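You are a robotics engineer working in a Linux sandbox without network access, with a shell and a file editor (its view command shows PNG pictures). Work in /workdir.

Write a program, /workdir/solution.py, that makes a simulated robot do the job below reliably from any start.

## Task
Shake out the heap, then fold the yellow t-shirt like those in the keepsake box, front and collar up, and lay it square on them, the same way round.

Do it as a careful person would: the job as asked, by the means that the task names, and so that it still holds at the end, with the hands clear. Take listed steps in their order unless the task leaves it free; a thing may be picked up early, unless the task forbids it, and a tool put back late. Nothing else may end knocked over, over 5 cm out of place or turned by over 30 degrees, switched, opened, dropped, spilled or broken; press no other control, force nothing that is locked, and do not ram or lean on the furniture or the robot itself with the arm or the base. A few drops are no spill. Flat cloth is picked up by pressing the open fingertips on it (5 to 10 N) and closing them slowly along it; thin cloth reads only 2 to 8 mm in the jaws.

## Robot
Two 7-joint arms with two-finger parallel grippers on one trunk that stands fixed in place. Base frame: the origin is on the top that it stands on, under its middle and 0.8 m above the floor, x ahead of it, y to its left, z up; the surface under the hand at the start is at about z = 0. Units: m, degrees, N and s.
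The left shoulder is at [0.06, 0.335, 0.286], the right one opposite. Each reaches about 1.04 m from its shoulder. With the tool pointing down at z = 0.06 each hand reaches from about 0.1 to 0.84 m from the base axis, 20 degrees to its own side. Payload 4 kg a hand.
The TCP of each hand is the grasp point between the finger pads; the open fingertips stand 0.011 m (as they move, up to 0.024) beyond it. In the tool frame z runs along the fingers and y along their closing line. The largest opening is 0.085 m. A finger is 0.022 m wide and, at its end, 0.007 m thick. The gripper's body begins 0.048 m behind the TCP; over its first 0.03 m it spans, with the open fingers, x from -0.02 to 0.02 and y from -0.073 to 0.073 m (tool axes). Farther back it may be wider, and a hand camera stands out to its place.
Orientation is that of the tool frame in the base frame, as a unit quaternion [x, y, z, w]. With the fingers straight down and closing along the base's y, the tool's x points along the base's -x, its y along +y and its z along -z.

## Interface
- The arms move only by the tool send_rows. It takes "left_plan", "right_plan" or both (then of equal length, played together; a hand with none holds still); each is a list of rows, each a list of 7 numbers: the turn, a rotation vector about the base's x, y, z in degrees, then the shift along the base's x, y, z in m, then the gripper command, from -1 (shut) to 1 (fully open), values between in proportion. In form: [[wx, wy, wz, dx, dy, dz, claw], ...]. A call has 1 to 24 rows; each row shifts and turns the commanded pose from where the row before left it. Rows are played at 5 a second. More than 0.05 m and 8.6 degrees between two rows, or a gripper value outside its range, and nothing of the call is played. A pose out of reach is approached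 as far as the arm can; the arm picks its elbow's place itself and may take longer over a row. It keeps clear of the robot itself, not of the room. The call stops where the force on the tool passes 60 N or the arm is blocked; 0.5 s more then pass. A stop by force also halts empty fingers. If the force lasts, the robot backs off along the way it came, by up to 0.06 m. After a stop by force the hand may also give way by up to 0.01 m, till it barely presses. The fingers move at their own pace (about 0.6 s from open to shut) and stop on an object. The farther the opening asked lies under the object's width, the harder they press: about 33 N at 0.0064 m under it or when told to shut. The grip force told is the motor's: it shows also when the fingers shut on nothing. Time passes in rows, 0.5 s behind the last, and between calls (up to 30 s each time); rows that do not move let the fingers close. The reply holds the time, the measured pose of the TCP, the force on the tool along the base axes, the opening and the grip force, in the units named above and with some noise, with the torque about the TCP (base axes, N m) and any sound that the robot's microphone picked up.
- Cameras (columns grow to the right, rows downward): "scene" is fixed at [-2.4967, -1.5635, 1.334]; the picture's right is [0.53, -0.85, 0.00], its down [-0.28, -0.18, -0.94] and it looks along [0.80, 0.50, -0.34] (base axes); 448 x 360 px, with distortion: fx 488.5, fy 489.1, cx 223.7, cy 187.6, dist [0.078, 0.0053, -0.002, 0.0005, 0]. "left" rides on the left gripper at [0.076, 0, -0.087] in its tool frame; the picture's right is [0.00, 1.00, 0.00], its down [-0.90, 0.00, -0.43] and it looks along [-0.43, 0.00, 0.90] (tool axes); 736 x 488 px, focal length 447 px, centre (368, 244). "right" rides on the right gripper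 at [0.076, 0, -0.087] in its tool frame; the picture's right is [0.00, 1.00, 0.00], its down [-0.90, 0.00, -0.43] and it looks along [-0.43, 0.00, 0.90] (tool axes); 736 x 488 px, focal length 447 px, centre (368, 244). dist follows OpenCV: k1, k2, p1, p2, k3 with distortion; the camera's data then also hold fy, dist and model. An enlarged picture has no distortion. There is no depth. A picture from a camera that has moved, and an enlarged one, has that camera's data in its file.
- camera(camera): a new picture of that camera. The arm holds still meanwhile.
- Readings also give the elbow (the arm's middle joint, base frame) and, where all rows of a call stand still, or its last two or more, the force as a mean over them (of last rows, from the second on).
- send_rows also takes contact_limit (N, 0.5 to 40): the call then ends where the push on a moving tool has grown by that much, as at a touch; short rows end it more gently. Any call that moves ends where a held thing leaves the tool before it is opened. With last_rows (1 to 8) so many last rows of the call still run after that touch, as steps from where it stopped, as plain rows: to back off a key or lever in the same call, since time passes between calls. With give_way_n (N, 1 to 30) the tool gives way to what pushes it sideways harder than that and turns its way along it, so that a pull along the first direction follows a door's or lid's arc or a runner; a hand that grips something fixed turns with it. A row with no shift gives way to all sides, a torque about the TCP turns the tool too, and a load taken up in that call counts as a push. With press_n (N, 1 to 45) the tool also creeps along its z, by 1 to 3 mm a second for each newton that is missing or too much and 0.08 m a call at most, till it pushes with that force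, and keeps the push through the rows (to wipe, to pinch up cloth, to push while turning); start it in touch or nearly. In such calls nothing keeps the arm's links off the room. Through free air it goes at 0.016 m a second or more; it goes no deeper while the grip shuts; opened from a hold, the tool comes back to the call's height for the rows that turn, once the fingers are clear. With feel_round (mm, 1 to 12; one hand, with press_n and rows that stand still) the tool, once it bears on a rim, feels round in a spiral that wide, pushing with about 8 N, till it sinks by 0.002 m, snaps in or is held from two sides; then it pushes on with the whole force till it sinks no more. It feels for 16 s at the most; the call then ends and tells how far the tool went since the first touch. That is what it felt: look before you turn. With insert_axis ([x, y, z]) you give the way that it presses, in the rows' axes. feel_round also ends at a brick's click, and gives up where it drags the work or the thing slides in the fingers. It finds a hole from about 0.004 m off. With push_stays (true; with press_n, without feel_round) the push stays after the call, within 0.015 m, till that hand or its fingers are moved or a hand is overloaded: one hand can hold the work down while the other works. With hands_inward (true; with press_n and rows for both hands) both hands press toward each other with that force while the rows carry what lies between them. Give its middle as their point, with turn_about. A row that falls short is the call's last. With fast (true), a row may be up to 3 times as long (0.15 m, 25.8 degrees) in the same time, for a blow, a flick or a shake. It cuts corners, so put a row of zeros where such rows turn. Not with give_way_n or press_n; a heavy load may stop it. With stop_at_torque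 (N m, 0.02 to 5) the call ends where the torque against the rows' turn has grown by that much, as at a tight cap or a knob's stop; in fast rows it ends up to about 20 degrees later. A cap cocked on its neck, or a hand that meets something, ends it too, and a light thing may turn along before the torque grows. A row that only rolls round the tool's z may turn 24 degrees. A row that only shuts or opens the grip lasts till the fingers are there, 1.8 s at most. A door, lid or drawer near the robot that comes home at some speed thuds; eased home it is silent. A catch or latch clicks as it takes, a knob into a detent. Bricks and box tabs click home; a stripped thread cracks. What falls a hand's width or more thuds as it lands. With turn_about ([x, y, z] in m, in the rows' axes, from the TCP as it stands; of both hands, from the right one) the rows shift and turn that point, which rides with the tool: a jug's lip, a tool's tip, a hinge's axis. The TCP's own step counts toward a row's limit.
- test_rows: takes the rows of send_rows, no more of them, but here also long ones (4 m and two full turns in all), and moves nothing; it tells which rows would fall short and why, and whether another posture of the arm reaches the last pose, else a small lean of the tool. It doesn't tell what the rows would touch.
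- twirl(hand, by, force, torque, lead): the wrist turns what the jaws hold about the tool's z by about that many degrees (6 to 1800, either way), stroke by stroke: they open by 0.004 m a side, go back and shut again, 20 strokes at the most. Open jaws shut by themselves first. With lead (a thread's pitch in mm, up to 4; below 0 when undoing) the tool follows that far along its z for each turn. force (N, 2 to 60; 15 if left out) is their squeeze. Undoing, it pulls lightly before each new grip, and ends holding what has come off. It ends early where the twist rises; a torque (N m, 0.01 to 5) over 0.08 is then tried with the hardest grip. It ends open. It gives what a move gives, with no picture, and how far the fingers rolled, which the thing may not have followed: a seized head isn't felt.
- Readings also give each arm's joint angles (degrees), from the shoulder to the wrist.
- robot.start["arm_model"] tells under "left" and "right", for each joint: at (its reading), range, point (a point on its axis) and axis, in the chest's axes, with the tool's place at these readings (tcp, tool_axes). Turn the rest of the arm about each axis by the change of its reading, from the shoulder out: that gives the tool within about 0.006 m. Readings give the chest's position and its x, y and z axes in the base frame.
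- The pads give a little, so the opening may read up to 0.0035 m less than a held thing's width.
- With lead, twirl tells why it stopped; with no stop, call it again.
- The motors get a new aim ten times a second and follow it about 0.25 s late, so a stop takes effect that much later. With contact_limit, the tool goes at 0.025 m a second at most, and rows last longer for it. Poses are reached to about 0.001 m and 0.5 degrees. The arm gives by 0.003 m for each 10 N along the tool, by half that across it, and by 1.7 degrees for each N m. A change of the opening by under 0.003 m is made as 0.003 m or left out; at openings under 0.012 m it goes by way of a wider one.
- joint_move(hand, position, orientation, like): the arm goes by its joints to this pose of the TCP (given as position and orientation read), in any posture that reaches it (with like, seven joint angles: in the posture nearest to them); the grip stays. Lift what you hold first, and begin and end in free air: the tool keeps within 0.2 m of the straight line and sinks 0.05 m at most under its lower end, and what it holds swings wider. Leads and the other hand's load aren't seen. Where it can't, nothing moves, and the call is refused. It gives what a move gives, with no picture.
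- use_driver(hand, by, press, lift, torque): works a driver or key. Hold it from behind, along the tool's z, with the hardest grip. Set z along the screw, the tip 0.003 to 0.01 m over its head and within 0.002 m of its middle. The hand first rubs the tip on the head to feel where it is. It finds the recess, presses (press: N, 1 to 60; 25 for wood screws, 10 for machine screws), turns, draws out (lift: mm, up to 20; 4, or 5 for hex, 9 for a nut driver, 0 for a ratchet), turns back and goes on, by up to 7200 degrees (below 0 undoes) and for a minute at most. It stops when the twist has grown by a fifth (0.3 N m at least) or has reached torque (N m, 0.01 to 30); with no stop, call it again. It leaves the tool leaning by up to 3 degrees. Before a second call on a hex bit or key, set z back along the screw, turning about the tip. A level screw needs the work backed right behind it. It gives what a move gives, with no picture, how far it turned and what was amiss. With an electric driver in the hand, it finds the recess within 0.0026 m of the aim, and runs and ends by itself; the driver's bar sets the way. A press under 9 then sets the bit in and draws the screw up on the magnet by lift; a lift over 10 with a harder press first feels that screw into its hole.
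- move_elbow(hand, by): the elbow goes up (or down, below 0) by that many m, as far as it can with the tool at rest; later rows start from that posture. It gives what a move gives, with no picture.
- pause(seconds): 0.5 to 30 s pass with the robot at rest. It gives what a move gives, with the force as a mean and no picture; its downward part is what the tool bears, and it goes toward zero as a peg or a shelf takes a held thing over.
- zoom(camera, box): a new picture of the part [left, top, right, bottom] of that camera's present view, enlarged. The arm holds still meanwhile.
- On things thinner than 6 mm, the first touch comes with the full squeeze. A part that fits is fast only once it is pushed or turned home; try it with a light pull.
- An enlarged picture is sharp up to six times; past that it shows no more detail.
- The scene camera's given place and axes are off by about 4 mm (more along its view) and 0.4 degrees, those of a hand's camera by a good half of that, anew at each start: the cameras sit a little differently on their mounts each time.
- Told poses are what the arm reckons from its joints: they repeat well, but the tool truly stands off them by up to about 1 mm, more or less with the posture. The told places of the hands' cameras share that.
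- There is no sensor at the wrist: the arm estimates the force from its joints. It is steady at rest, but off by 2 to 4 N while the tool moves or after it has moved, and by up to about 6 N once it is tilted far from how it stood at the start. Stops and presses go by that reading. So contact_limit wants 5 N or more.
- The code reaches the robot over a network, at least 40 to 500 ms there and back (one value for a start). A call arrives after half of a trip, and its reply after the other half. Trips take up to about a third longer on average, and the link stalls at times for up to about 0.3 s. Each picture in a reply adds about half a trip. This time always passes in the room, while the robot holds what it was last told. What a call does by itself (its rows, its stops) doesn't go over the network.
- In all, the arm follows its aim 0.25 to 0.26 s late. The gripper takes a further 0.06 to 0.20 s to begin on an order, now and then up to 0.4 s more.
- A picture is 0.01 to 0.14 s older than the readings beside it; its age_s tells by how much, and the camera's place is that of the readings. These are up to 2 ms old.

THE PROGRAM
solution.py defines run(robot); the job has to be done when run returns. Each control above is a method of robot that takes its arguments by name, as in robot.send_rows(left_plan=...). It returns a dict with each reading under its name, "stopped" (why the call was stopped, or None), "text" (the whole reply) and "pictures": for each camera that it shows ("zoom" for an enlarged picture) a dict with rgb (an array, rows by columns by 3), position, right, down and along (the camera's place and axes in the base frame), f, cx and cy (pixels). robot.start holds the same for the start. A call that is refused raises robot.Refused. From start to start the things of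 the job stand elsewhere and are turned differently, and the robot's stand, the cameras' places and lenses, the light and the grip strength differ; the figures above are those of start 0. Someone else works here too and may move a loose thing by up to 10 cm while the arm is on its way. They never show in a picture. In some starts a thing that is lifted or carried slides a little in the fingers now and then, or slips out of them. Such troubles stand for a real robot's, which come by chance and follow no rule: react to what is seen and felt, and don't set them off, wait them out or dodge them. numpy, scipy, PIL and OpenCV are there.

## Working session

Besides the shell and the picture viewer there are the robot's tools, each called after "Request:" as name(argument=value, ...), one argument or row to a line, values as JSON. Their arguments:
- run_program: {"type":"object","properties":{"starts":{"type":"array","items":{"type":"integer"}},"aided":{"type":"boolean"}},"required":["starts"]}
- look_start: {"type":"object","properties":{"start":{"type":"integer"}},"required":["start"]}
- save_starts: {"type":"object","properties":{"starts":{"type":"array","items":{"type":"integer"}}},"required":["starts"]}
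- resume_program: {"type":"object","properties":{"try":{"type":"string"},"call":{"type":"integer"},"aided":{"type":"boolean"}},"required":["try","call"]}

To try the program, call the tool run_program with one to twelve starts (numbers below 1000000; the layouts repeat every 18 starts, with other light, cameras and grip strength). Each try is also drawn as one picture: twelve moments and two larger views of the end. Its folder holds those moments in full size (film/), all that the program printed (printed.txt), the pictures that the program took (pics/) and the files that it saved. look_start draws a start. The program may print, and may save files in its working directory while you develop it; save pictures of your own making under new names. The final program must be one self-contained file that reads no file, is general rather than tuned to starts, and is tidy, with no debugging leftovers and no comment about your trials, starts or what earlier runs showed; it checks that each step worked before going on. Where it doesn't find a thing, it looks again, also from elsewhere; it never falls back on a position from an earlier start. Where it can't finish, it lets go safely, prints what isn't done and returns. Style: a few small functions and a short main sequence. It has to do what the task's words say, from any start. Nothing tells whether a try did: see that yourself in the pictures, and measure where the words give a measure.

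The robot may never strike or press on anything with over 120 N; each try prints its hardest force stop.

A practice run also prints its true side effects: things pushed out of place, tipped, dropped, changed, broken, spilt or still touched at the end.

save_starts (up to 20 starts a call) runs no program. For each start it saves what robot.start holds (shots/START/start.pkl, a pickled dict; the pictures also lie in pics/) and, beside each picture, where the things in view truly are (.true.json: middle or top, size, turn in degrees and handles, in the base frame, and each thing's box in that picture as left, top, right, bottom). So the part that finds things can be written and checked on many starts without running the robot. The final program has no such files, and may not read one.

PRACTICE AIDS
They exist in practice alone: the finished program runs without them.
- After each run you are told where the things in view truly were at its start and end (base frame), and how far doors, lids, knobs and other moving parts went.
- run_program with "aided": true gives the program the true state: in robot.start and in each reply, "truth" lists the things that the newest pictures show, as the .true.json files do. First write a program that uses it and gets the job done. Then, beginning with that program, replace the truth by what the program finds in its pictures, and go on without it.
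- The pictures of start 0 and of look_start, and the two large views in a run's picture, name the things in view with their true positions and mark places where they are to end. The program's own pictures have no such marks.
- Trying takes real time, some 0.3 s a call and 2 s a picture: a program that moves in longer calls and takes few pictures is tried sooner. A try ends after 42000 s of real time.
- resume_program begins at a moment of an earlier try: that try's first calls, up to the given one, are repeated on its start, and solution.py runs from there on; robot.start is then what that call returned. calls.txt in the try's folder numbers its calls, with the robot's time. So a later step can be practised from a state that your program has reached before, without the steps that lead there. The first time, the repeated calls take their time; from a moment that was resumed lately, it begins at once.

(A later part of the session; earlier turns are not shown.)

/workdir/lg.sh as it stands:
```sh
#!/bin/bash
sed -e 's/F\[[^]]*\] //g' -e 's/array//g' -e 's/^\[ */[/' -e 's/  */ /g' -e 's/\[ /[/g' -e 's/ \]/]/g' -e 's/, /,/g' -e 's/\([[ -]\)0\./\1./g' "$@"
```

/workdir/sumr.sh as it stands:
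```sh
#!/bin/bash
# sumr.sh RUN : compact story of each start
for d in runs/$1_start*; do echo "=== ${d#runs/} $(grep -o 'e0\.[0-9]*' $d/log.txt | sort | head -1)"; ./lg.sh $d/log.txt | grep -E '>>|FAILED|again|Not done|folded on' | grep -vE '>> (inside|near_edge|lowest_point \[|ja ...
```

Request:
run_program(
  starts=[252,253,254,255,256,258,259,260,264,266,267,269],
)

```text
start 252: the program ran to its end; ended at 269 s after 107 calls; force stops 0; side effects: none; picture: runs/035_start252/film.png
truly, at the start (base frame, m): small yellow t-shirt middle [0.089, 0.173, 0.023], its own corners (two of the hem, then the upper outer ends) [[0.162, 0.227, 0.002], [0.075, 0.253, 0.015], [0.003, 0.232, 0.011], [0.161, 0.094, 0.001]], the middle of its top edge [-0.023, 0.161, 0.015], 24% lying open; rubber stamp middle [0.42, 0.51, 0.039], turned 90.0 degrees; label printer print key middle [0.484, 0.597, 0.029], slid to -0.0 (shut 0.0, open 0.003); hole punch lever middle [0.688, 0.42, 0.114], turned to -0.0 degrees (shut 0.0, open 48.0); label printer delete key middle [0.538, 0.597, 0.029], slid to -0.0 (shut 0.0, open 0.003); label printer r key middle [0.511, 0.628, 0.029], slid to -0.0 (shut 0.0, open 0.003); label printer z key middle [0.484, 0.651, 0.029], slid to -0.0 (shut 0.0, open 0.003); label printer i key middle [0.538, 0.628, 0.029], slid to -0.0 (shut 0.0, open 0.003); loan card middle [0.28, 0.5, 0.001], turned -180.0 degrees; label printer q key middle [0.511, 0.651, 0.029], slid to -0.0 (shut 0.0, open 0.003); label printer y key middle [0.484, 0.673, 0.029], slid to -0.0 (shut 0.0, open 0.003); tape lid middle [0.605, 0.634, 0.053], turned to -0.0 degrees (shut 0.0, open 105.0); label printer h key middle [0.538, 0.651, 0.029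], slid to -0.0 (shut 0.0, open 0.003); booklet stapler lever middle [0.67, -0.08, 0.102], turned to -0.0 degrees (shut 0.0, open 48.0); label printer p key middle [0.511, 0.673, 0.029], slid to -0.0 (shut 0.0, open 0.003); embossing press lever middle [0.676, 0.16, 0.118], turned to -0.0 degrees (shut 0.0, open 48.0)
truly, at the end (base frame, m): small yellow t-shirt middle [0.07, 0.518, 0.062], its own corners (two of the hem, then the upper outer ends) [[0.131, 0.527, 0.049], [0.143, 0.5, 0.05], [0.081, 0.559, 0.072], [0.091, 0.532, 0.052]], the middle of its top edge [0.169, 0.509, 0.046], 28% lying open; folded blue t-shirt middle [0.076, 0.517, 0.034], turned -90.0 degrees; folded pink t-shirt middle [0.071, 0.51, 0.014], turned -93.0 degrees; keepsake box middle [0.074, 0.511, 0.012], turned -91.0 degrees; embossing press lever middle [0.676, 0.16, 0.118], turned to -0.0 degrees (shut 0.0, open 48.0); embossing press middle [0.647, 0.16, 0.036], turned -90.0 degrees; loan card middle [0.28, 0.5, 0.001], turned -180.0 degrees; lease middle [0.05, 0.83, 0.0], its own corners [[0.155, 0.979, 0.0], [-0.055, 0.978, 0.0], [-0.055, 0.681, 0.0], [0.155, 0.682, 0.0]], 100% lying open; booklet stapler lever middle [0.67, -0.08, 0.102], turned to -0.0 degrees (shut 0.0, open 48.0)
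truly, parts that move: label printer print key slides from 0 (shut) to 3 (open) mm: -0 at the start, -0 to -0 on the way, -0 at the end; hole punch lever turns from 0 (shut) to 48 (open) degrees: -0 at the start, -0 to -0 on the way, -0 at the end; label printer delete key slides from 0 (shut) to 3 (open) mm: -0 at the start, -0 to -0 on the way, -0 at the end; label printer r key slides from 0 (shut) to 3 (open) mm: -0 at the start, -0 to -0 on the way, -0 at the end; label printer z key slides from 0 (shut) to 3 (open) mm: -0 at the start, -0 to -0 on the way, -0 at the end; label printer i key slides from 0 (shut) to 3 (open) mm: -0 at the start, -0 to -0 on the way, -0 at the end; label printer q key slides from 0 (shut) to 3 (open) mm: -0 at the start, -0 to -0 on the way, -0 at the end; label printer y key slides from 0 (shut) to 3 (open) mm: -0 at the start, -0 to -0 on the way, -0 at the end

start 253: the program ran to its end; ended at 317 s after 114 calls; force stops 0; side effects: none; picture: runs/035_start253/film.png
truly, at the start (base frame, m): small yellow t-shirt middle [0.011, -0.164, 0.023], its own corners (two of the hem, then the upper outer ends) [[-0.065, -0.214, 0.002], [0.021, -0.244, 0.015], [0.094, -0.226, 0.011], [-0.058, -0.082, 0.001]], the middle of its top edge [0.123, -0.157, 0.015], 24% lying open
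truly, at the end (base frame, m): small yellow t-shirt middle [0.034, -0.526, 0.061], its own corners (two of the hem, then the upper outer ends) [[-0.027, -0.546, 0.047], [-0.047, -0.513, 0.049], [0.027, -0.55, 0.061], [0.013, -0.523, 0.054]], the middle of its top edge [-0.067, -0.513, 0.046], 28% lying open; folded blue t-shirt middle [0.018, -0.524, 0.034], turned 90.0 degrees; folded pink t-shirt middle [0.024, -0.518, 0.014], turned 88.0 degrees; keepsake box middle [0.022, -0.52, 0.012], turned 90.0 degrees; embossing press lever middle [-0.576, -0.16, 0.118], turned to -0.0 degrees (shut 0.0, open 48.0); embossing press middle [-0.548, -0.16, 0.036], turned 90.0 degrees; loan card middle [-0.18, -0.5, 0.001], turned 0.0 degrees; lease middle [0.05, -0.83, 0.0], its own corners [[-0.055, -0.979, 0.0], [0.155, -0.979, 0.0], [0.155, -0.682, 0.0], [-0.055, -0.682, 0.0]], 100% lying open
truly, parts that move: embossing press lever turns from 0 (shut) to 48 (open) degrees: -0 at the start, -0 to -0 on the way, -0 at the end; hole punch lever turns from 0 (shut) to 48 (open) degrees: -0 at the start, -0 to -0 on the way, -0 at the end; booklet stapler lever turns from 0 (shut) to 48 (open) degrees: -0 at the start, -0 to -0 on the way, -0 at the end; eyelet press lever turns from 0 (shut) to 48 (open) degrees: -0 at the start, -0 to -0 on the way, -0 at the end; shavings drawer slides from 0 (shut) to 52 (open) mm: 0 at the start, 0 to 0 on the way, 0 at the end; label printer print key slides from 0 (shut) to 3 (open) mm: -0 at the start, -0 to -0 on the way, -0 at the end; label printer delete key slides from 0 (shut) to 3 (open) mm: -0 at the start, -0 to -0 on the way, -0 at the end; label printer r key slides from 0 (shut) to 3 (open) mm: -0 at the start, -0 to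 -0 on the way, -0 at the end

start 254: the program ran to its end; ended at 505 s after 198 calls; force stops 0; side effects: none; picture: runs/035_start254/film.png
truly, at the start (base frame, m): small yellow t-shirt middle [-0.03, -0.184, 0.023], its own corners (two of the hem, then the upper outer ends) [[-0.116, -0.215, 0.002], [-0.039, -0.264, 0.015], [0.036, -0.264, 0.011], [-0.078, -0.088, 0.001]], the middle of its top edge [0.08, -0.204, 0.015], 24% lying open
truly, at the end (base frame, m): small yellow t-shirt middle [0.033, -0.53, 0.06], its own corners (two of the hem, then the upper outer ends) [[-0.033, -0.539, 0.049], [-0.054, -0.516, 0.05], [0.016, -0.564, 0.074], [0.002, -0.521, 0.047]], the middle of its top edge [-0.064, -0.526, 0.05], 27% lying open; folded blue t-shirt middle [0.018, -0.525, 0.034], turned 89.0 degrees; folded pink t-shirt middle [0.024, -0.518, 0.014], turned 87.0 degrees; keepsake box middle [0.022, -0.52, 0.012], turned 90.0 degrees; embossing press lever middle [-0.576, -0.16, 0.118], turned to -0.0 degrees (shut 0.0, open 48.0); lease middle [0.05, -0.83, 0.0], its own corners [[-0.055, -0.978, 0.0], [0.155, -0.979, 0.0], [0.155, -0.682, 0.0], [-0.055, -0.681, 0.0]], 100% lying open; loan card middle [-0.18, -0.5, 0.001], turned 0.0 degrees; embossing press middle [-0.548, -0.16, 0.036], turned 90.0 degrees
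truly, parts that move: embossing press lever turns from 0 (shut) to 48 (open) degrees: -0 at the start, -0 to -0 on the way, -0 at the end; hole punch lever turns from 0 (shut) to 48 (open) degrees: -0 at the start, -0 to -0 on the way, -0 at the end; booklet stapler lever turns from 0 (shut) to 48 (open) degrees: -0 at the start, -0 to -0 on the way, -0 at the end; eyelet press lever turns from 0 (shut) to 48 (open) degrees: -0 at the start, -0 to -0 on the way, -0 at the end; shavings drawer slides from 0 (shut) to 52 (open) mm: 0 at the start, 0 to 0 on the way, 0 at the end; sharpener crank turns from 0 (shut) to 360 (open) degrees: 0 at the start, 0 to 0 on the way, 0 at the end; label printer print key slides from 0 (shut) to 3 (open) mm: -0 at the start, -0 to -0 on the way, -0 at the end; label printer delete key slides from 0 (shut) to 3 (open) mm: -0 at the start, -0 to -0 on the way, -0 at the end

start 255: the program ran to its end; ended at 313 s after 114 calls; force stops 0; side effects: none; picture: runs/035_start255/film.png
truly, at the start (base frame, m): small yellow t-shirt middle [-0.009, -0.164, 0.023], its own corners (two of the hem, then the upper outer ends) [[-0.083, -0.218, 0.002], [0.005, -0.244, 0.015], [0.077, -0.223, 0.011], [-0.081, -0.085, 0.001]], the middle of its top edge [0.103, -0.153, 0.015], 24% lying open
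truly, at the end (base frame, m): small yellow t-shirt middle [0.024, -0.529, 0.059], its own corners (two of the hem, then the upper outer ends) [[-0.071, -0.551, 0.046], [-0.045, -0.488, 0.046], [0.002, -0.558, 0.057], [0.011, -0.526, 0.046]], the middle of its top edge [-0.069, -0.527, 0.052], 28% lying open; folded blue t-shirt middle [0.021, -0.526, 0.034], turned 91.0 degrees; folded pink t-shirt middle [0.025, -0.519, 0.014], turned 89.0 degrees; keepsake box middle [0.022, -0.52, 0.012], turned 90.0 degrees; embossing press lever middle [-0.576, -0.16, 0.118], turned to -0.0 degrees (shut 0.0, open 48.0); loan card middle [-0.18, -0.5, 0.001], turned 0.0 degrees; lease middle [0.05, -0.83, 0.0], its own corners [[-0.055, -0.978, 0.0], [0.155, -0.979, 0.0], [0.155, -0.682, 0.0], [-0.055, -0.681, 0.0]], 100% lying open; embossing press middle [-0.548, -0.16, 0.036], turned 90.0 degrees; ink pad middle [-0.22, -0.63, 0.008], turned 90.0 degrees
truly, parts that move: embossing press lever turns from 0 (shut) to 48 (open) degrees: -0 at the start, -0 to -0 on the way, -0 at the end; hole punch lever turns from 0 (shut) to 48 (open) degrees: -0 at the start, -0 to -0 on the way, -0 at the end; booklet stapler lever turns from 0 (shut) to 48 (open) degrees: -0 at the start, -0 to -0 on the way, -0 at the end; eyelet press lever turns from 0 (shut) to 48 (open) degrees: -0 at the start, -0 to -0 on the way, -0 at the end; label printer print key slides from 0 (shut) to 3 (open) mm: -0 at the start, -0 to -0 on the way, -0 at the end; label printer delete key slides from 0 (shut) to 3 (open) mm: -0 at the start, -0 to -0 on the way, -0 at the end; label printer r key slides from 0 (shut) to 3 (open) mm: -0 at the start, -0 to -0 on the way, -0 at the end; label printer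 z key slides from 0 (shut) to 3 (open) mm: -0 at the start, -0 to -0 on the way, -0 at the end

start 256: the program ran to its end; ended at 270 s after 108 calls; force stops 0; side effects: none; picture: runs/035_start256/film.png
truly, at the start (base frame, m): small yellow t-shirt middle [0.129, 0.103, 0.023], its own corners (two of the hem, then the upper outer ends) [[0.215, 0.131, 0.002], [0.139, 0.183, 0.015], [0.065, 0.185, 0.011], [0.173, 0.005, 0.001]], the middle of its top edge [0.018, 0.126, 0.015], 24% lying open; rubber stamp middle [0.42, 0.51, 0.039], turned 90.0 degrees; hole punch lever middle [0.688, 0.42, 0.114], turned to -0.0 degrees (shut 0.0, open 48.0); label printer print key middle [0.484, 0.597, 0.029], slid to -0.0 (shut 0.0, open 0.003); label printer delete key middle [0.538, 0.597, 0.029], slid to -0.0 (shut 0.0, open 0.003); label printer r key middle [0.511, 0.628, 0.029], slid to -0.0 (shut 0.0, open 0.003); label printer i key middle [0.538, 0.628, 0.029], slid to -0.0 (shut 0.0, open 0.003); label printer z key middle [0.484, 0.65, 0.029], slid to -0.0 (shut 0.0, open 0.003); booklet stapler lever middle [0.67, -0.08, 0.102], turned to -0.0 degrees (shut 0.0, open 48.0); tape lid middle [0.605, 0.634, 0.053], turned to -0.0 degrees (shut 0.0, open 105.0); label printer q key middle [0.511, 0.65, 0.029], slid to -0.0 (shut 0.0, open 0.003); embossing press lever middle [0.676, 0.16, 0.118], turned to -0.0 degrees (shut 0.0, open 48.0); label printer h key middle [0.538, 0.65, 0.029], slid to -0.0 (shut 0.0, open 0.003); label printer y key middle [0.484, 0.673, 0.029], slid to -0.0 (shut 0.0, open 0.003); label printer p key middle [0.511, 0.673, 0.029], slid to -0.0 (shut 0.0, open 0.003); label printer g key middle [0.538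, 0.673, 0.029], slid to -0.0 (shut 0.0, open 0.003)
truly, at the end (base frame, m): small yellow t-shirt middle [0.07, 0.535, 0.058], its own corners (two of the hem, then the upper outer ends) [[0.129, 0.559, 0.046], [0.136, 0.518, 0.048], [0.094, 0.57, 0.062], [0.101, 0.525, 0.048]], the middle of its top edge [0.173, 0.532, 0.046], 30% lying open; folded blue t-shirt middle [0.081, 0.525, 0.034], turned -89.0 degrees; folded pink t-shirt middle [0.076, 0.518, 0.014], turned -92.0 degrees; keepsake box middle [0.078, 0.52, 0.012], turned -90.0 degrees; embossing press lever middle [0.676, 0.16, 0.118], turned to -0.0 degrees (shut 0.0, open 48.0); embossing press middle [0.648, 0.16, 0.036], turned -90.0 degrees; lease middle [0.05, 0.83, 0.0], its own corners [[0.155, 0.979, 0.0], [-0.055, 0.979, 0.0], [-0.055, 0.682, 0.0], [0.155, 0.682, 0.0]], 100% lying open; loan card middle [0.28, 0.5, 0.001], turned -180.0 degrees; booklet stapler lever middle [0.67, -0.08, 0.102], turned to -0.0 degrees (shut 0.0, open 48.0); ink pad middle [0.32, 0.63, 0.008], turned -90.0 degrees
truly, parts that move: hole punch lever turns from 0 (shut) to 48 (open) degrees: -0 at the start, -0 to -0 on the way, -0 at the end; label printer print key slides from 0 (shut) to 3 (open) mm: -0 at the start, -0 to -0 on the way, -0 at the end; label printer delete key slides from 0 (shut) to 3 (open) mm: -0 at the start, -0 to -0 on the way, -0 at the end; label printer r key slides from 0 (shut) to 3 (open) mm: -0 at the start, -0 to -0 on the way, -0 at the end; label printer i key slides from 0 (shut) to 3 (open) mm: -0 at the start, -0 to -0 on the way, -0 at the end; label printer z key slides from 0 (shut) to 3 (open) mm: -0 at the start, -0 to -0 on the way, -0 at the end; booklet stapler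 lever turns from 0 (shut) to 48 (open) degrees: -0 at the start, -0 to -0 on the way, -0 at the end; tape lid turns from 0 (shut) to 105 (open) degrees: -0 at the start, -0 to -0 on the way, -0 at the end

start 258: the program ran to its end; ended at 262 s after 108 calls; force stops 0; side effects: none; picture: runs/035_start258/film.png
truly, at the start (base frame, m): small yellow t-shirt middle [0.072, 0.167, 0.023], its own corners (two of the hem, then the upper outer ends) [[0.163, 0.173, 0.002], [0.103, 0.242, 0.015], [0.031, 0.263, 0.011], [0.092, 0.062, 0.001]], the middle of its top edge [-0.029, 0.217, 0.015], 24% lying open; rubber stamp middle [0.42, 0.51, 0.039], turned 90.0 degrees; label printer print key middle [0.484, 0.597, 0.029], slid to -0.0 (shut 0.0, open 0.003); label printer delete key middle [0.538, 0.597, 0.029], slid to -0.0 (shut 0.0, open 0.003); hole punch lever middle [0.688, 0.42, 0.114], turned to -0.0 degrees (shut 0.0, open 48.0); label printer r key middle [0.511, 0.628, 0.029], slid to -0.0 (shut 0.0, open 0.003); label printer i key middle [0.538, 0.628, 0.029], slid to -0.0 (shut 0.0, open 0.003); tape lid middle [0.605, 0.634, 0.053], turned to -0.0 degrees (shut 0.0, open 105.0); label printer z key middle [0.484, 0.65, 0.029], slid to -0.0 (shut 0.0, open 0.003); label printer q key middle [0.511, 0.65, 0.029], slid to -0.0 (shut 0.0, open 0.003); label printer h key middle [0.538, 0.65, 0.029], slid to -0.0 (shut 0.0, open 0.003); label printer y key middle [0.484, 0.673, 0.029], slid to -0.0 (shut 0.0, open 0.003); label printer p key middle [0.511, 0.673, 0.029], slid to -0.0 (shut 0.0, open 0.003); label printer g key middle [0.538, 0.673, 0.029], slid to -0.0 (shut 0.0, open 0.003); label printer x key middle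 [0.484, 0.695, 0.029], slid to -0.0 (shut 0.0, open 0.003); label printer o key middle [0.511, 0.695, 0.029], slid to -0.0 (shut 0.0, open 0.003)
truly, at the end (base frame, m): small yellow t-shirt middle [0.067, 0.519, 0.061], its own corners (two of the hem, then the upper outer ends) [[0.133, 0.52, 0.046], [0.135, 0.468, 0.051], [0.079, 0.559, 0.059], [0.064, 0.514, 0.053]], the middle of its top edge [0.168, 0.51, 0.046], 27% lying open; folded blue t-shirt middle [0.073, 0.518, 0.034], turned -89.0 degrees; folded pink t-shirt middle [0.069, 0.51, 0.014], turned -91.0 degrees; keepsake box middle [0.072, 0.512, 0.012], turned -89.0 degrees; embossing press lever middle [0.676, 0.16, 0.118], turned to -0.0 degrees (shut 0.0, open 48.0); embossing press middle [0.648, 0.16, 0.036], turned -90.0 degrees; loan card middle [0.28, 0.5, 0.001], turned -180.0 degrees; lease middle [0.05, 0.83, 0.0], its own corners [[0.155, 0.979, 0.0], [-0.055, 0.979, 0.0], [-0.055, 0.682, 0.0], [0.155, 0.682, 0.0]], 100% lying open; booklet stapler lever middle [0.67, -0.08, 0.102], turned to -0.0 degrees (shut 0.0, open 48.0)
truly, parts that move: label printer print key slides from 0 (shut) to 3 (open) mm: -0 at the start, -0 to -0 on the way, -0 at the end; label printer delete key slides from 0 (shut) to 3 (open) mm: -0 at the start, -0 to -0 on the way, -0 at the end; hole punch lever turns from 0 (shut) to 48 (open) degrees: -0 at the start, -0 to -0 on the way, -0 at the end; label printer r key slides from 0 (shut) to 3 (open) mm: -0 at the start, -0 to -0 on the way, -0 at the end; label printer i key slides from 0 (shut) to 3 (open) mm: -0 at the start, -0 to -0 on the way, -0 at the end; tape lid turns from 0 (shut) to 105 (open) degrees: -0 at the start, -0 to -0 on the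 way, -0 at the end; label printer z key slides from 0 (shut) to 3 (open) mm: -0 at the start, -0 to -0 on the way, -0 at the end; label printer q key slides from 0 (shut) to 3 (open) mm: -0 at the start, -0 to -0 on the way, -0 at the end

start 259: the program ran to its end; ended at 475 s after 199 calls; force stops 0; side effects: none; picture: runs/035_start259/film.png
truly, at the start (base frame, m): small yellow t-shirt middle [-0.018, -0.174, 0.023], its own corners (two of the hem, then the upper outer ends) [[-0.108, -0.187, 0.002], [-0.042, -0.251, 0.015], [0.031, -0.266, 0.011], [-0.046, -0.07, 0.001]], the middle of its top edge [0.087, -0.215, 0.015], 24% lying open
truly, at the end (base frame, m): small yellow t-shirt middle [-0.249, -0.079, 0.016], its own corners (two of the hem, then the upper outer ends) [[-0.336, 0.041, 0.017], [-0.211, 0.071, 0.007], [-0.151, -0.206, 0.001], [-0.211, -0.128, 0.027]], the middle of its top edge [-0.364, -0.189, 0.014], 45% lying open; staple strip middle [-0.39, 0.24, 0.003], turned -90.0 degrees; staple strip middle [-0.36, 0.24, 0.003], turned -90.0 degrees; booklet stapler lever middle [-0.57, 0.08, 0.102], turned to -0.0 degrees (shut 0.0, open 48.0); embossing press lever middle [-0.576, -0.16, 0.118], turned to -0.0 degrees (shut 0.0, open 48.0); booklet stapler middle [-0.547, 0.08, 0.034], turned 90.0 degrees; embossing press middle [-0.548, -0.16, 0.036], turned 90.0 degrees; eyelet press lever middle [-0.543, 0.32, 0.13], turned to -0.0 degrees (shut 0.0, open 48.0); hole punch lever middle [-0.588, -0.42, 0.114], turned to -0.0 degrees (shut 0.0, open 48.0); hole punch middle [-0.548, -0.42, 0.034], turned 90.0 degrees; eyelet press middle [-0.547, 0.32, 0.05], turned 90.0 degrees; rubber stamp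 middle [-0.32, -0.51, 0.039], turned -90.0 degrees; ball of twine middle [-0.665, 0.21, 0.035], turned -90.0 degrees; booklet middle [-0.2, 0.36, 0.003], turned 83.0 degrees; loan card middle [-0.18, -0.5, 0.001], turned 0.0 degrees; label printer print key middle [-0.384, -0.597, 0.029], slid to -0.0 (shut 0.0, open 0.003)
truly, parts that move: embossing press lever turns from 0 (shut) to 48 (open) degrees: -0 at the start, -0 to -0 on the way, -0 at the end; hole punch lever turns from 0 (shut) to 48 (open) degrees: -0 at the start, -0 to -0 on the way, -0 at the end; booklet stapler lever turns from 0 (shut) to 48 (open) degrees: -0 at the start, -0 to -0 on the way, -0 at the end; eyelet press lever turns from 0 (shut) to 48 (open) degrees: -0 at the start, -0 to -0 on the way, -0 at the end; shavings drawer slides from 0 (shut) to 52 (open) mm: 0 at the start, 0 to 0 on the way, 0 at the end; label printer print key slides from 0 (shut) to 3 (open) mm: -0 at the start, -0 to -0 on the way, -0 at the end; label printer delete key slides from 0 (shut) to 3 (open) mm: -0 at the start, -0 to -0 on the way, -0 at the end; label printer r key slides from 0 (shut) to 3 (open) mm: -0 at the start, -0 to -0 on the way, -0 at the end

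start 260: the program ran to its end; ended at 277 s after 108 calls; force stops 0; side effects: none; picture: runs/035_start260/film.png
truly, at the start (base frame, m): small yellow t-shirt middle [0.123, 0.156, 0.023], its own corners (two of the hem, then the upper outer ends) [[0.211, 0.179, 0.002], [0.138, 0.235, 0.015], [0.063, 0.241, 0.011], [0.163, 0.056, 0.001]], the middle of its top edge [0.014, 0.184, 0.015], 24% lying open; rubber stamp middle [0.42, 0.51, 0.039], turned 90.0 degrees; label printer print key middle [0.484, 0.597, 0.029], slid to -0.0 (shut 0.0, open 0.003); label printer z key middle [0.484, 0.65, 0.029], slid to -0.0 (shut 0.0, open 0.003); label printer y key middle [0.484, 0.673, 0.029], slid to -0.0 (shut 0.0, open 0.003); label printer r key middle [0.511, 0.628, 0.029], slid to -0.0 (shut 0.0, open 0.003); label printer q key middle [0.511, 0.65, 0.029], slid to -0.0 (shut 0.0, open 0.003); label printer x key middle [0.484, 0.695, 0.029], slid to -0.0 (shut 0.0, open 0.003); label printer delete key middle [0.538, 0.597, 0.029], slid to -0.0 (shut 0.0, open 0.003); label printer p key middle [0.511, 0.673, 0.029], slid to -0.0 (shut 0.0, open 0.003); label printer i key middle [0.538, 0.628, 0.029], slid to -0.0 (shut 0.0, open 0.003); ink pad middle [0.32, 0.63, 0.008], turned -90.0 degrees; label printer w key middle [0.484, 0.718, 0.029], slid to -0.0 (shut 0.0, open 0.003); label printer h key middle [0.538, 0.65, 0.029], slid to -0.0 (shut 0.0, open 0.003); label printer o key middle [0.511, 0.695, 0.029], slid to -0.0 (shut 0.0, open 0.003); label printer g key middle [0.538, 0.673, 0.029], slid to -0.0 (shut 0.0, open 0.003)
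truly, at the end (base frame, m): small yellow t-shirt middle [0.068, 0.517, 0.059], its own corners (two of the hem, then the upper outer ends) [[0.133, 0.524, 0.046], [0.147, 0.503, 0.047], [0.092, 0.55, 0.067], [0.086, 0.507, 0.046]], the middle of its top edge [0.169, 0.53, 0.046], 28% lying open; folded blue t-shirt middle [0.079, 0.526, 0.034], turned -89.0 degrees; folded pink t-shirt middle [0.075, 0.519, 0.014], turned -91.0 degrees; keepsake box middle [0.078, 0.52, 0.012], turned -90.0 degrees; embossing press lever middle [0.676, 0.16, 0.118], turned to -0.0 degrees (shut 0.0, open 48.0); embossing press middle [0.648, 0.16, 0.036], turned -90.0 degrees; loan card middle [0.28, 0.5, 0.001], turned -180.0 degrees; lease middle [0.05, 0.83, 0.0], its own corners [[0.155, 0.979, 0.0], [-0.055, 0.979, 0.0], [-0.055, 0.682, 0.0], [0.155, 0.682, 0.0]], 100% lying open; booklet stapler lever middle [0.67, -0.08, 0.102], turned to -0.0 degrees (shut 0.0, open 48.0)
truly, parts that move: label printer print key slides from 0 (shut) to 3 (open) mm: -0 at the start, -0 to -0 on the way, -0 at the end; label printer z key slides from 0 (shut) to 3 (open) mm: -0 at the start, -0 to -0 on the way, -0 at the end; label printer y key slides from 0 (shut) to 3 (open) mm: -0 at the start, -0 to -0 on the way, -0 at the end; label printer r key slides from 0 (shut) to 3 (open) mm: -0 at the start, -0 to -0 on the way, -0 at the end; label printer q key slides from 0 (shut) to 3 (open) mm: -0 at the start, -0 to -0 on the way, -0 at the end; label printer x key slides from 0 (shut) to 3 (open) mm: -0 at the start, -0 to -0 on the way, -0 at the end; label printer delete key slides from 0 (shut) to 3 (open) mm: -0 at the start, -0 to -0 on the way, -0 at the end; label printer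 p key slides from 0 (shut) to 3 (open) mm: -0 at the start, -0 to -0 on the way, -0 at the end

start 264: the program ran to its end; ended at 479 s after 207 calls; force stops 0; side effects: none; picture: runs/035_start264/film.png
truly, at the start (base frame, m): small yellow t-shirt middle [0.106, 0.168, 0.023], its own corners (two of the hem, then the upper outer ends) [[0.186, 0.211, 0.002], [0.102, 0.248, 0.015], [0.028, 0.237, 0.011], [0.168, 0.08, 0.001]], the middle of its top edge [-0.006, 0.171, 0.015], 24% lying open; rubber stamp middle [0.42, 0.51, 0.039], turned 90.0 degrees; hole punch lever middle [0.688, 0.42, 0.114], turned to -0.0 degrees (shut 0.0, open 48.0); label printer print key middle [0.484, 0.597, 0.029], slid to -0.0 (shut 0.0, open 0.003); label printer delete key middle [0.538, 0.597, 0.029], slid to -0.0 (shut 0.0, open 0.003); label printer r key middle [0.511, 0.628, 0.029], slid to -0.0 (shut 0.0, open 0.003); label printer i key middle [0.538, 0.628, 0.029], slid to -0.0 (shut 0.0, open 0.003); tape lid middle [0.605, 0.634, 0.053], turned to -0.0 degrees (shut 0.0, open 105.0); label printer z key middle [0.484, 0.651, 0.029], slid to -0.0 (shut 0.0, open 0.003); label printer q key middle [0.511, 0.651, 0.029], slid to -0.0 (shut 0.0, open 0.003); label printer h key middle [0.538, 0.651, 0.029], slid to -0.0 (shut 0.0, open 0.003); label printer y key middle [0.484, 0.673, 0.029], slid to -0.0 (shut 0.0, open 0.003); label printer p key middle [0.511, 0.673, 0.029], slid to -0.0 (shut 0.0, open 0.003); label printer g key middle [0.538, 0.673, 0.029], slid to -0.0 (shut 0.0, open 0.003); label printer x key middle [0.484, 0.696, 0.029], slid to -0.0 (shut 0.0, open 0.003); label printer o key middle [0.511, 0.696, 0.029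], slid to -0.0 (shut 0.0, open 0.003)
truly, at the end (base frame, m): small yellow t-shirt middle [0.286, 0.049, 0.004], its own corners (two of the hem, then the upper outer ends) [[0.376, -0.175, 0.002], [0.123, -0.105, 0.002], [0.113, 0.193, 0.001], [0.487, 0.075, 0.001]], the middle of its top edge [0.329, 0.21, 0.002], 94% lying open; booklet middle [0.3, -0.36, 0.003], turned -97.0 degrees; staple strip middle [0.46, -0.24, 0.003], turned 90.0 degrees; folded blue t-shirt middle [0.079, 0.526, 0.034], turned -89.0 degrees; folded pink t-shirt middle [0.074, 0.519, 0.014], turned -91.0 degrees; keepsake box middle [0.078, 0.52, 0.012], turned -90.0 degrees; staple strip middle [0.49, -0.24, 0.003], turned 90.0 degrees; yellow marbled section middle [0.215, -0.113, -0.279], turned -179.0 degrees; green marbled section middle [0.215, -0.03, -0.279], turned 179.0 degrees; back cover middle [0.18, 0.095, -0.264], turned 90.0 degrees; bookbinding board middle [0.215, 0.095, -0.293], turned 90.0 degrees
truly, parts that move: hole punch lever turns from 0 (shut) to 48 (open) degrees: -0 at the start, -0 to -0 on the way, -0 at the end; label printer print key slides from 0 (shut) to 3 (open) mm: -0 at the start, -0 to -0 on the way, -0 at the end; label printer delete key slides from 0 (shut) to 3 (open) mm: -0 at the start, -0 to -0 on the way, -0 at the end; label printer r key slides from 0 (shut) to 3 (open) mm: -0 at the start, -0 to -0 on the way, -0 at the end; label printer i key slides from 0 (shut) to 3 (open) mm: -0 at the start, -0 to -0 on the way, -0 at the end; tape lid turns from 0 (shut) to 105 (open) degrees: -0 at the start, -0 to -0 on the way, -0 at the end; label printer z key slides from 0 (shut) to 3 (open) mm: -0 at the start, -0 to -0 on the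 way, -0 at the end; label printer q key slides from 0 (shut) to 3 (open) mm: -0 at the start, -0 to -0 on the way, -0 at the end

start 266: the program ran to its end; ended at 325 s after 114 calls; force stops 0; side effects: none; picture: runs/035_start266/film.png
truly, at the start (base frame, m): small yellow t-shirt middle [0.054, -0.177, 0.023], its own corners (two of the hem, then the upper outer ends) [[-0.032, -0.209, 0.002], [0.046, -0.257, 0.015], [0.121, -0.257, 0.011], [0.005, -0.081, 0.001]], the middle of its top edge [0.164, -0.196, 0.015], 24% lying open
truly, at the end (base frame, m): small yellow t-shirt middle [0.029, -0.576, 0.059], its own corners (two of the hem, then the upper outer ends) [[-0.044, -0.578, 0.046], [-0.061, -0.558, 0.047], [-0.004, -0.612, 0.057], [0.023, -0.552, 0.046]], the middle of its top edge [-0.065, -0.582, 0.051], 27% lying open; folded blue t-shirt middle [0.018, -0.575, 0.034], turned 89.0 degrees; folded pink t-shirt middle [0.025, -0.568, 0.014], turned 88.0 degrees; keepsake box middle [0.022, -0.57, 0.012], turned 90.0 degrees; embossing press lever middle [-0.576, -0.21, 0.118], turned to -0.0 degrees (shut 0.0, open 48.0); loan card middle [-0.18, -0.55, 0.001], turned 0.0 degrees; lease middle [0.05, -0.88, 0.0], its own corners [[-0.055, -1.028, 0.0], [0.155, -1.029, 0.0], [0.155, -0.732, 0.0], [-0.055, -0.731, 0.0]], 100% lying open; booklet stapler lever middle [-0.57, 0.03, 0.102], turned to -0.0 degrees (shut 0.0, open 48.0); embossing press middle [-0.548, -0.21, 0.036], turned 90.0 degrees; ink pad middle [-0.22, -0.68, 0.008], turned 90.0 degrees
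truly, parts that move: embossing press lever turns from 0 (shut) to 48 (open) degrees: -0 at the start, -0 to -0 on the way, -0 at the end; booklet stapler lever turns from 0 (shut) to 48 (open) degrees: -0 at the start, -0 to -0 on the way, -0 at the end; hole punch lever turns from 0 (shut) to 48 (open) degrees: -0 at the start, -0 to -0 on the way, -0 at the end; eyelet press lever turns from 0 (shut) to 48 (open) degrees: -0 at the start, -0 to -0 on the way, -0 at the end; sharpener crank turns from 0 (shut) to 360 (open) degrees: 0 at the start, 0 to 0 on the way, 0 at the end; shavings drawer slides from 0 (shut) to 52 (open) mm: 0 at the start, 0 to 0 on the way, 0 at the end; label printer print key slides from 0 (shut) to 3 (open) mm: -0 at the start, -0 to -0 on the way, -0 at the end; label printer delete key slides from 0 (shut) to 3 (open) mm: -0 at the start, -0 to -0 on the way, -0 at the end

start 267: the program ran to its end; ended at 294 s after 114 calls; force stops 0; side effects: none; picture: runs/035_start267/film.png
truly, at the start (base frame, m): small yellow t-shirt middle [0.041, -0.176, 0.023], its own corners (two of the hem, then the upper outer ends) [[-0.041, -0.215, 0.002], [0.041, -0.256, 0.015], [0.116, -0.249, 0.011], [-0.016, -0.085, 0.001]], the middle of its top edge [0.154, -0.184, 0.015], 24% lying open
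truly, at the end (base frame, m): small yellow t-shirt middle [0.028, -0.53, 0.059], its own corners (two of the hem, then the upper outer ends) [[-0.052, -0.551, 0.046], [-0.049, -0.509, 0.054], [-0.003, -0.559, 0.061], [0.022, -0.511, 0.046]], the middle of its top edge [-0.066, -0.545, 0.049], 28% lying open; folded blue t-shirt middle [0.02, -0.526, 0.034], turned 91.0 degrees; folded pink t-shirt middle [0.025, -0.518, 0.014], turned 88.0 degrees; keepsake box middle [0.022, -0.52, 0.012], turned 90.0 degrees; embossing press lever middle [-0.576, -0.16, 0.118], turned to -0.0 degrees (shut 0.0, open 48.0); lease middle [0.05, -0.83, 0.0], its own corners [[-0.055, -0.978, 0.0], [0.155, -0.979, 0.0], [0.155, -0.682, 0.0], [-0.055, -0.681, 0.0]], 100% lying open; embossing press middle [-0.548, -0.16, 0.036], turned 90.0 degrees; loan card middle [-0.18, -0.5, 0.001], turned 0.0 degrees
truly, parts that move: embossing press lever turns from 0 (shut) to 48 (open) degrees: -0 at the start, -0 to -0 on the way, -0 at the end; hole punch lever turns from 0 (shut) to 48 (open) degrees: -0 at the start, -0 to -0 on the way, -0 at the end; label printer print key slides from 0 (shut) to 3 (open) mm: -0 at the start, -0 to -0 on the way, -0 at the end; label printer delete key slides from 0 (shut) to 3 (open) mm: -0 at the start, -0 to -0 on the way, -0 at the end; label printer r key slides from 0 (shut) to 3 (open) mm: -0 at the start, -0 to -0 on the way, -0 at the end; label printer i key slides from 0 (shut) to 3 (open) mm: -0 at the start, -0 to -0 on the way, -0 at the end; label printer h key slides from 0 (shut) to 3 (open) mm: -0 at the start, -0 to -0 on the way, -0 at the end; tape lid turns from 0 (shut) to 105 (open) degrees: -0 at the start, -0 to -0 on the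 way, -0 at the end

start 269: the program ran to its end; ended at 544 s after 224 calls; force stops 0; side effects: none; picture: runs/035_start269/film.png
truly, at the start (base frame, m): small yellow t-shirt middle [0.126, 0.149, 0.023], its own corners (two of the hem, then the upper outer ends) [[0.215, 0.133, 0.002], [0.174, 0.214, 0.015], [0.109, 0.252, 0.011], [0.118, 0.042, 0.001]], the middle of its top edge [0.04, 0.222, 0.015], 24% lying open; rubber stamp middle [0.42, 0.51, 0.039], turned 90.0 degrees; hole punch lever middle [0.688, 0.42, 0.114], turned to -0.0 degrees (shut 0.0, open 48.0); label printer print key middle [0.484, 0.597, 0.029], slid to -0.0 (shut 0.0, open 0.003); loan card middle [0.28, 0.5, 0.001], turned -180.0 degrees; label printer delete key middle [0.538, 0.597, 0.029], slid to -0.0 (shut 0.0, open 0.003); label printer r key middle [0.511, 0.628, 0.029], slid to -0.0 (shut 0.0, open 0.003); embossing press lever middle [0.676, 0.16, 0.118], turned to -0.0 degrees (shut 0.0, open 48.0); label printer z key middle [0.484, 0.651, 0.029], slid to -0.0 (shut 0.0, open 0.003); label printer i key middle [0.538, 0.628, 0.029], slid to -0.0 (shut 0.0, open 0.003); label printer q key middle [0.511, 0.651, 0.029], slid to -0.0 (shut 0.0, open 0.003); booklet stapler lever middle [0.67, -0.08, 0.102], turned to -0.0 degrees (shut 0.0, open 48.0); label printer y key middle [0.484, 0.673, 0.029], slid to -0.0 (shut 0.0, open 0.003); label printer h key middle [0.538, 0.651, 0.029], slid to -0.0 (shut 0.0, open 0.003); tape lid middle [0.605, 0.634, 0.053], turned to -0.0 degrees (shut 0.0, open 105.0); ink pad middle [0.32, 0.63, 0.008], turned -90.0 degrees
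truly, at the end (base frame, m): small yellow t-shirt middle [0.301, 0.108, 0.013], its own corners (two of the hem, then the upper outer ends) [[0.426, -0.063, 0.002], [0.159, -0.066, 0.013], [0.202, 0.203, 0.001], [0.38, 0.183, 0.01]], the middle of its top edge [0.339, 0.193, 0.002], 61% lying open; staple strip middle [0.46, -0.24, 0.003], turned 90.0 degrees; staple strip middle [0.49, -0.24, 0.003], turned 90.0 degrees; booklet stapler lever middle [0.67, -0.08, 0.102], turned to -0.0 degrees (shut 0.0, open 48.0); booklet stapler middle [0.648, -0.08, 0.034], turned -90.0 degrees; embossing press lever middle [0.676, 0.16, 0.118], turned to -0.0 degrees (shut 0.0, open 48.0); embossing press middle [0.647, 0.16, 0.036], turned -90.0 degrees; eyelet press lever middle [0.644, -0.32, 0.13], turned to -0.0 degrees (shut 0.0, open 48.0); staple tray middle [0.708, -0.151, 0.022], slid to 0.0 (shut 0.0, open 0.048); hole punch middle [0.647, 0.42, 0.034], turned -90.0 degrees; booklet middle [0.3, -0.36, 0.003], turned -97.0 degrees; hole punch lever middle [0.688, 0.42, 0.114], turned to -0.0 degrees (shut 0.0, open 48.0); eyelet press middle [0.648, -0.32, 0.05], turned -90.0 degrees; loan card middle [0.28, 0.5, 0.001], turned -180.0 degrees; ball of twine middle [0.765, -0.21, 0.035], turned 90.0 degrees; shavings drawer middle [0.564, -0.5, 0.028], slid to 0.0 (shut 0.0, open 0.052)
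truly, parts that move: hole punch lever turns from 0 (shut) to 48 (open) degrees: -0 at the start, -0 to -0 on the way, -0 at the end; label printer print key slides from 0 (shut) to 3 (open) mm: -0 at the start, -0 to -0 on the way, -0 at the end; label printer delete key slides from 0 (shut) to 3 (open) mm: -0 at the start, -0 to -0 on the way, -0 at the end; label printer r key slides from 0 (shut) to 3 (open) mm: -0 at the start, -0 to -0 on the way, -0 at the end; embossing press lever turns from 0 (shut) to 48 (open) degrees: -0 at the start, -0 to -0 on the way, -0 at the end; label printer z key slides from 0 (shut) to 3 (open) mm: -0 at the start, -0 to -0 on the way, -0 at the end; label printer i key slides from 0 (shut) to 3 (open) mm: -0 at the start, -0 to -0 on the way, -0 at the end; label printer q key slides from 0 (shut) to 3 (open) mm: -0 at the start, -0 to -0 on the way, -0 at the end
```

```bash
cd /workdir; ./sumr.sh 035 2>&1 | tail -80
```

```text
=== 035_start252 e0.30
[.0087] [.0046] span .232 [.003] span .365 [.0049,.0034] hem [.141 .063 .648 .288 .278 .] [.0049,.0046] hem [.11 .051 -2.898 .288 .369 .] flat_body [.352 .037 -3.383 . . .] [.0046,.0023] pile [.077 .52 -.082 .171 .19 .046] [.008,.0068] fault it is not square on the pile The yellow t-shirt lies folded on the pile. 
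=== 035_start253 e0.24
[.01] [.0056] span .242 [.0028] span .370 [.0036,.0032] hem [.089 .073 -.37 .292 .277 .] [.0068,.0072] hem [.065 .035 2.544 .279 .366 .] flat_body [.303 .045 2.154 . . .] [.0056,.0056] pile [-.021 .525 1.425 .173 .19 .042] [.0068,.0084] roughness .07483589911198918 fault None The yellow t-shirt lies folded on the pile. 
=== 035_start254 e0.24
[.0108] [.0044] span .262 [.0033] span .378 [.0033,.0033] hem [.082 .077 -2.069 .295 .281 .] [.0035,.0048] hem [.077 .036 .839 .284 .357 .] flat_body [.305 .036 -.498 . . .] [.004,.0053] pile [-.022 .527 1.357 .169 .187 .039] Trying again,because the shirt folded in half askew hem None [.0064] [.0033] span .236 [.004] span .350 [.0059,.0035] hem [.091 .055 -2.127 .28 .282 .] [.0048,.0048] hem [.064 .049 1.804 .283 .38 .] flat_body [.314 .057 1.888 . . .] [.0035,.0035] pile [-.022 .528 1.241 .169 .187 .041] [.0068,.0064] roughness .06051879336866605 fault None The yellow t-shirt lies folded on the pile. 
=== 035_start255 e0.25
[.0084] [.0036] span .248 [.0028] span .370 [.0036,.0041] hem [.088 .058 -1.127 .287 .278 .] [.0036,.0041] hem [.066 .053 -2.266 .285 .36 .] flat_body [.299 .043 -2.856 . . .] [.0041,.0043] pile [-.017 .527 1.252 .172 .19 .046] [.0069,.0071] roughness .05563323337385578 fault None The yellow t-shirt lies folded on the pile. 
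=== 035_start256 e0.30
[.0088] [.0032] span .254 [.0035] span .370 [.0029,.004] hem [.139 .055 .626 .285 .278 .] [.0048,.0045] hem [.111 .051 -.854 .289 .368 .] flat_body [.348 .05 -.546 . . .] [.0051,.0048] pile [.08 .531 .998 .172 .192 .046] [.0072,.0064] fault it is not square on the pile The yellow t-shirt lies folded on the pile. 
=== 035_start258 e0.28
[.0101] [.0031] span .257 [.0031] span .372 [.0043,.0048] hem [.145 .096 -6.535 .293 .295 .] [.006,.0065] hem [.112 .05 -1.398 .29 .38 .] flat_body [.361 .029 -5.814 . . .] [.0024,.0024] pile [.074 .516 1.772 .173 .191 .046] [.0072,.0077] roughness .08954001522792514 fault None The yellow t-shirt lies folded on the pile. 
=== 035_start259 e0.30
[.009] [.0035] span .271 [.0027] span .372 [.0039,.0051] hem [.096 .094 -1.91 .283 .27 .] [.0066,.0066] hem [.068 .053 .843 .292 .375 .] flat_body None [.007,.0066] hem [.074 .054 1.127 .279 .369 .] flat_body None [.0059,.0051] hem [.068 .05 1.647 .272 .376 .] flat_body None [.0043] [.0043] span .317 [.002] span .383 [.0023,.0027] hem None [.0035] [.002] span .310 [.0035] span .342 [.0043,.0086] Not done: the yellow t-shirt is not neatly folded on the pile,because it would not lie flat and fold neatly. 
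=== 035_start260 e0.30
[.0101] [.0038] span .265 [.0032] span .380 [.0032,.0032] hem [.136 .056 .072 .294 .291 .] [.0059,.0063] hem [.115 .042 -.308 .292 .364 .] flat_body [.351 .037 -1.721 . . .] [.0049,.0035] pile [.077 .521 1.327 .176 .193 .049] [.0073,.0073] fault it is not square on the pile The yellow t-shirt lies folded on the pile. 
=== 035_start264 e0.42
[.0043] [.0024] span .258 [.0024] span .355 [.0031,.0036] hem None [.0067] [.0029] span .276 [.0029] span .359 [.0019,.006] hem [.159 .059 2.899 .261 .287 .] [.0043,.0065] hem [.113 .043 1.871 .272 .367 .] flat_body None [.0053,.0048] hem [.119 .045 2.62 .26 .361 .] flat_body None [.0055,.0072] hem [.116 .04 .402 .235 .361 .] flat_body None [.0041] [.0031] span .311 [.0043] span .336 [.0036,.0031] hem [.173 .074 1.795 .316 .26 .] [.0043,.006] Not done: the yellow t-shirt is not neatly folded on the pile,because it would not lie flat and fold neatly. 
=== 035_start266 e0.24
[.0095] [.0027] span .233 [.0024] span .347 [.0044,.0027] hem [.091 .05 .263 .296 .277 .] [.0037,.0027] hem [.063 .059 -.545 .287 .36 .] flat_body [.293 .056 -.814 . . .] [.0044,.0051] pile [-.017 .573 1.19 .17 .189 .041] [.0082,.0068] roughness .06445501813919789 fault None The yellow t-shirt lies folded on the pile. 
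=== 035_start267 e0.25
[.008] [.0035] span .238 [.0029] span .358 [.0035,.0032] hem [.084 .062 -1.994 .295 .281 .] [.0051,.0035] hem [.069 .058 -1.114 .287 .35 .] flat_body [.291 .054 -1.161 . . .] [.0035,.0035] pile [-.023 .53 1.282 .171 .188 .046] [.0067,.0067] roughness .07073742535347002 fault None The yellow t-shirt lies folded on the pile. 
=== 035_start269 e0.25
[.0072] [.0029] span .280 [.0023] span .346 [.0067,.0072] hem None [.0064] [.0023] span .232 [.0049] span .380 [.0035,.0043] hem None [.0064] [.0041] span .232 [.0023] span .389 [.0043,.0035] hem [.147 .046 1.76 .282 .272 .] [.0075,.0072] hem [.116 .032 -.002 .275 .374 .] flat_body None [.0052] [.0032] span .381 [.0043] span .326 [.0041] span .350 [.0067,.0035] Not done: the yellow t-shirt is not neatly folded on the pile,because it would not lie flat and fold neatly. 
```

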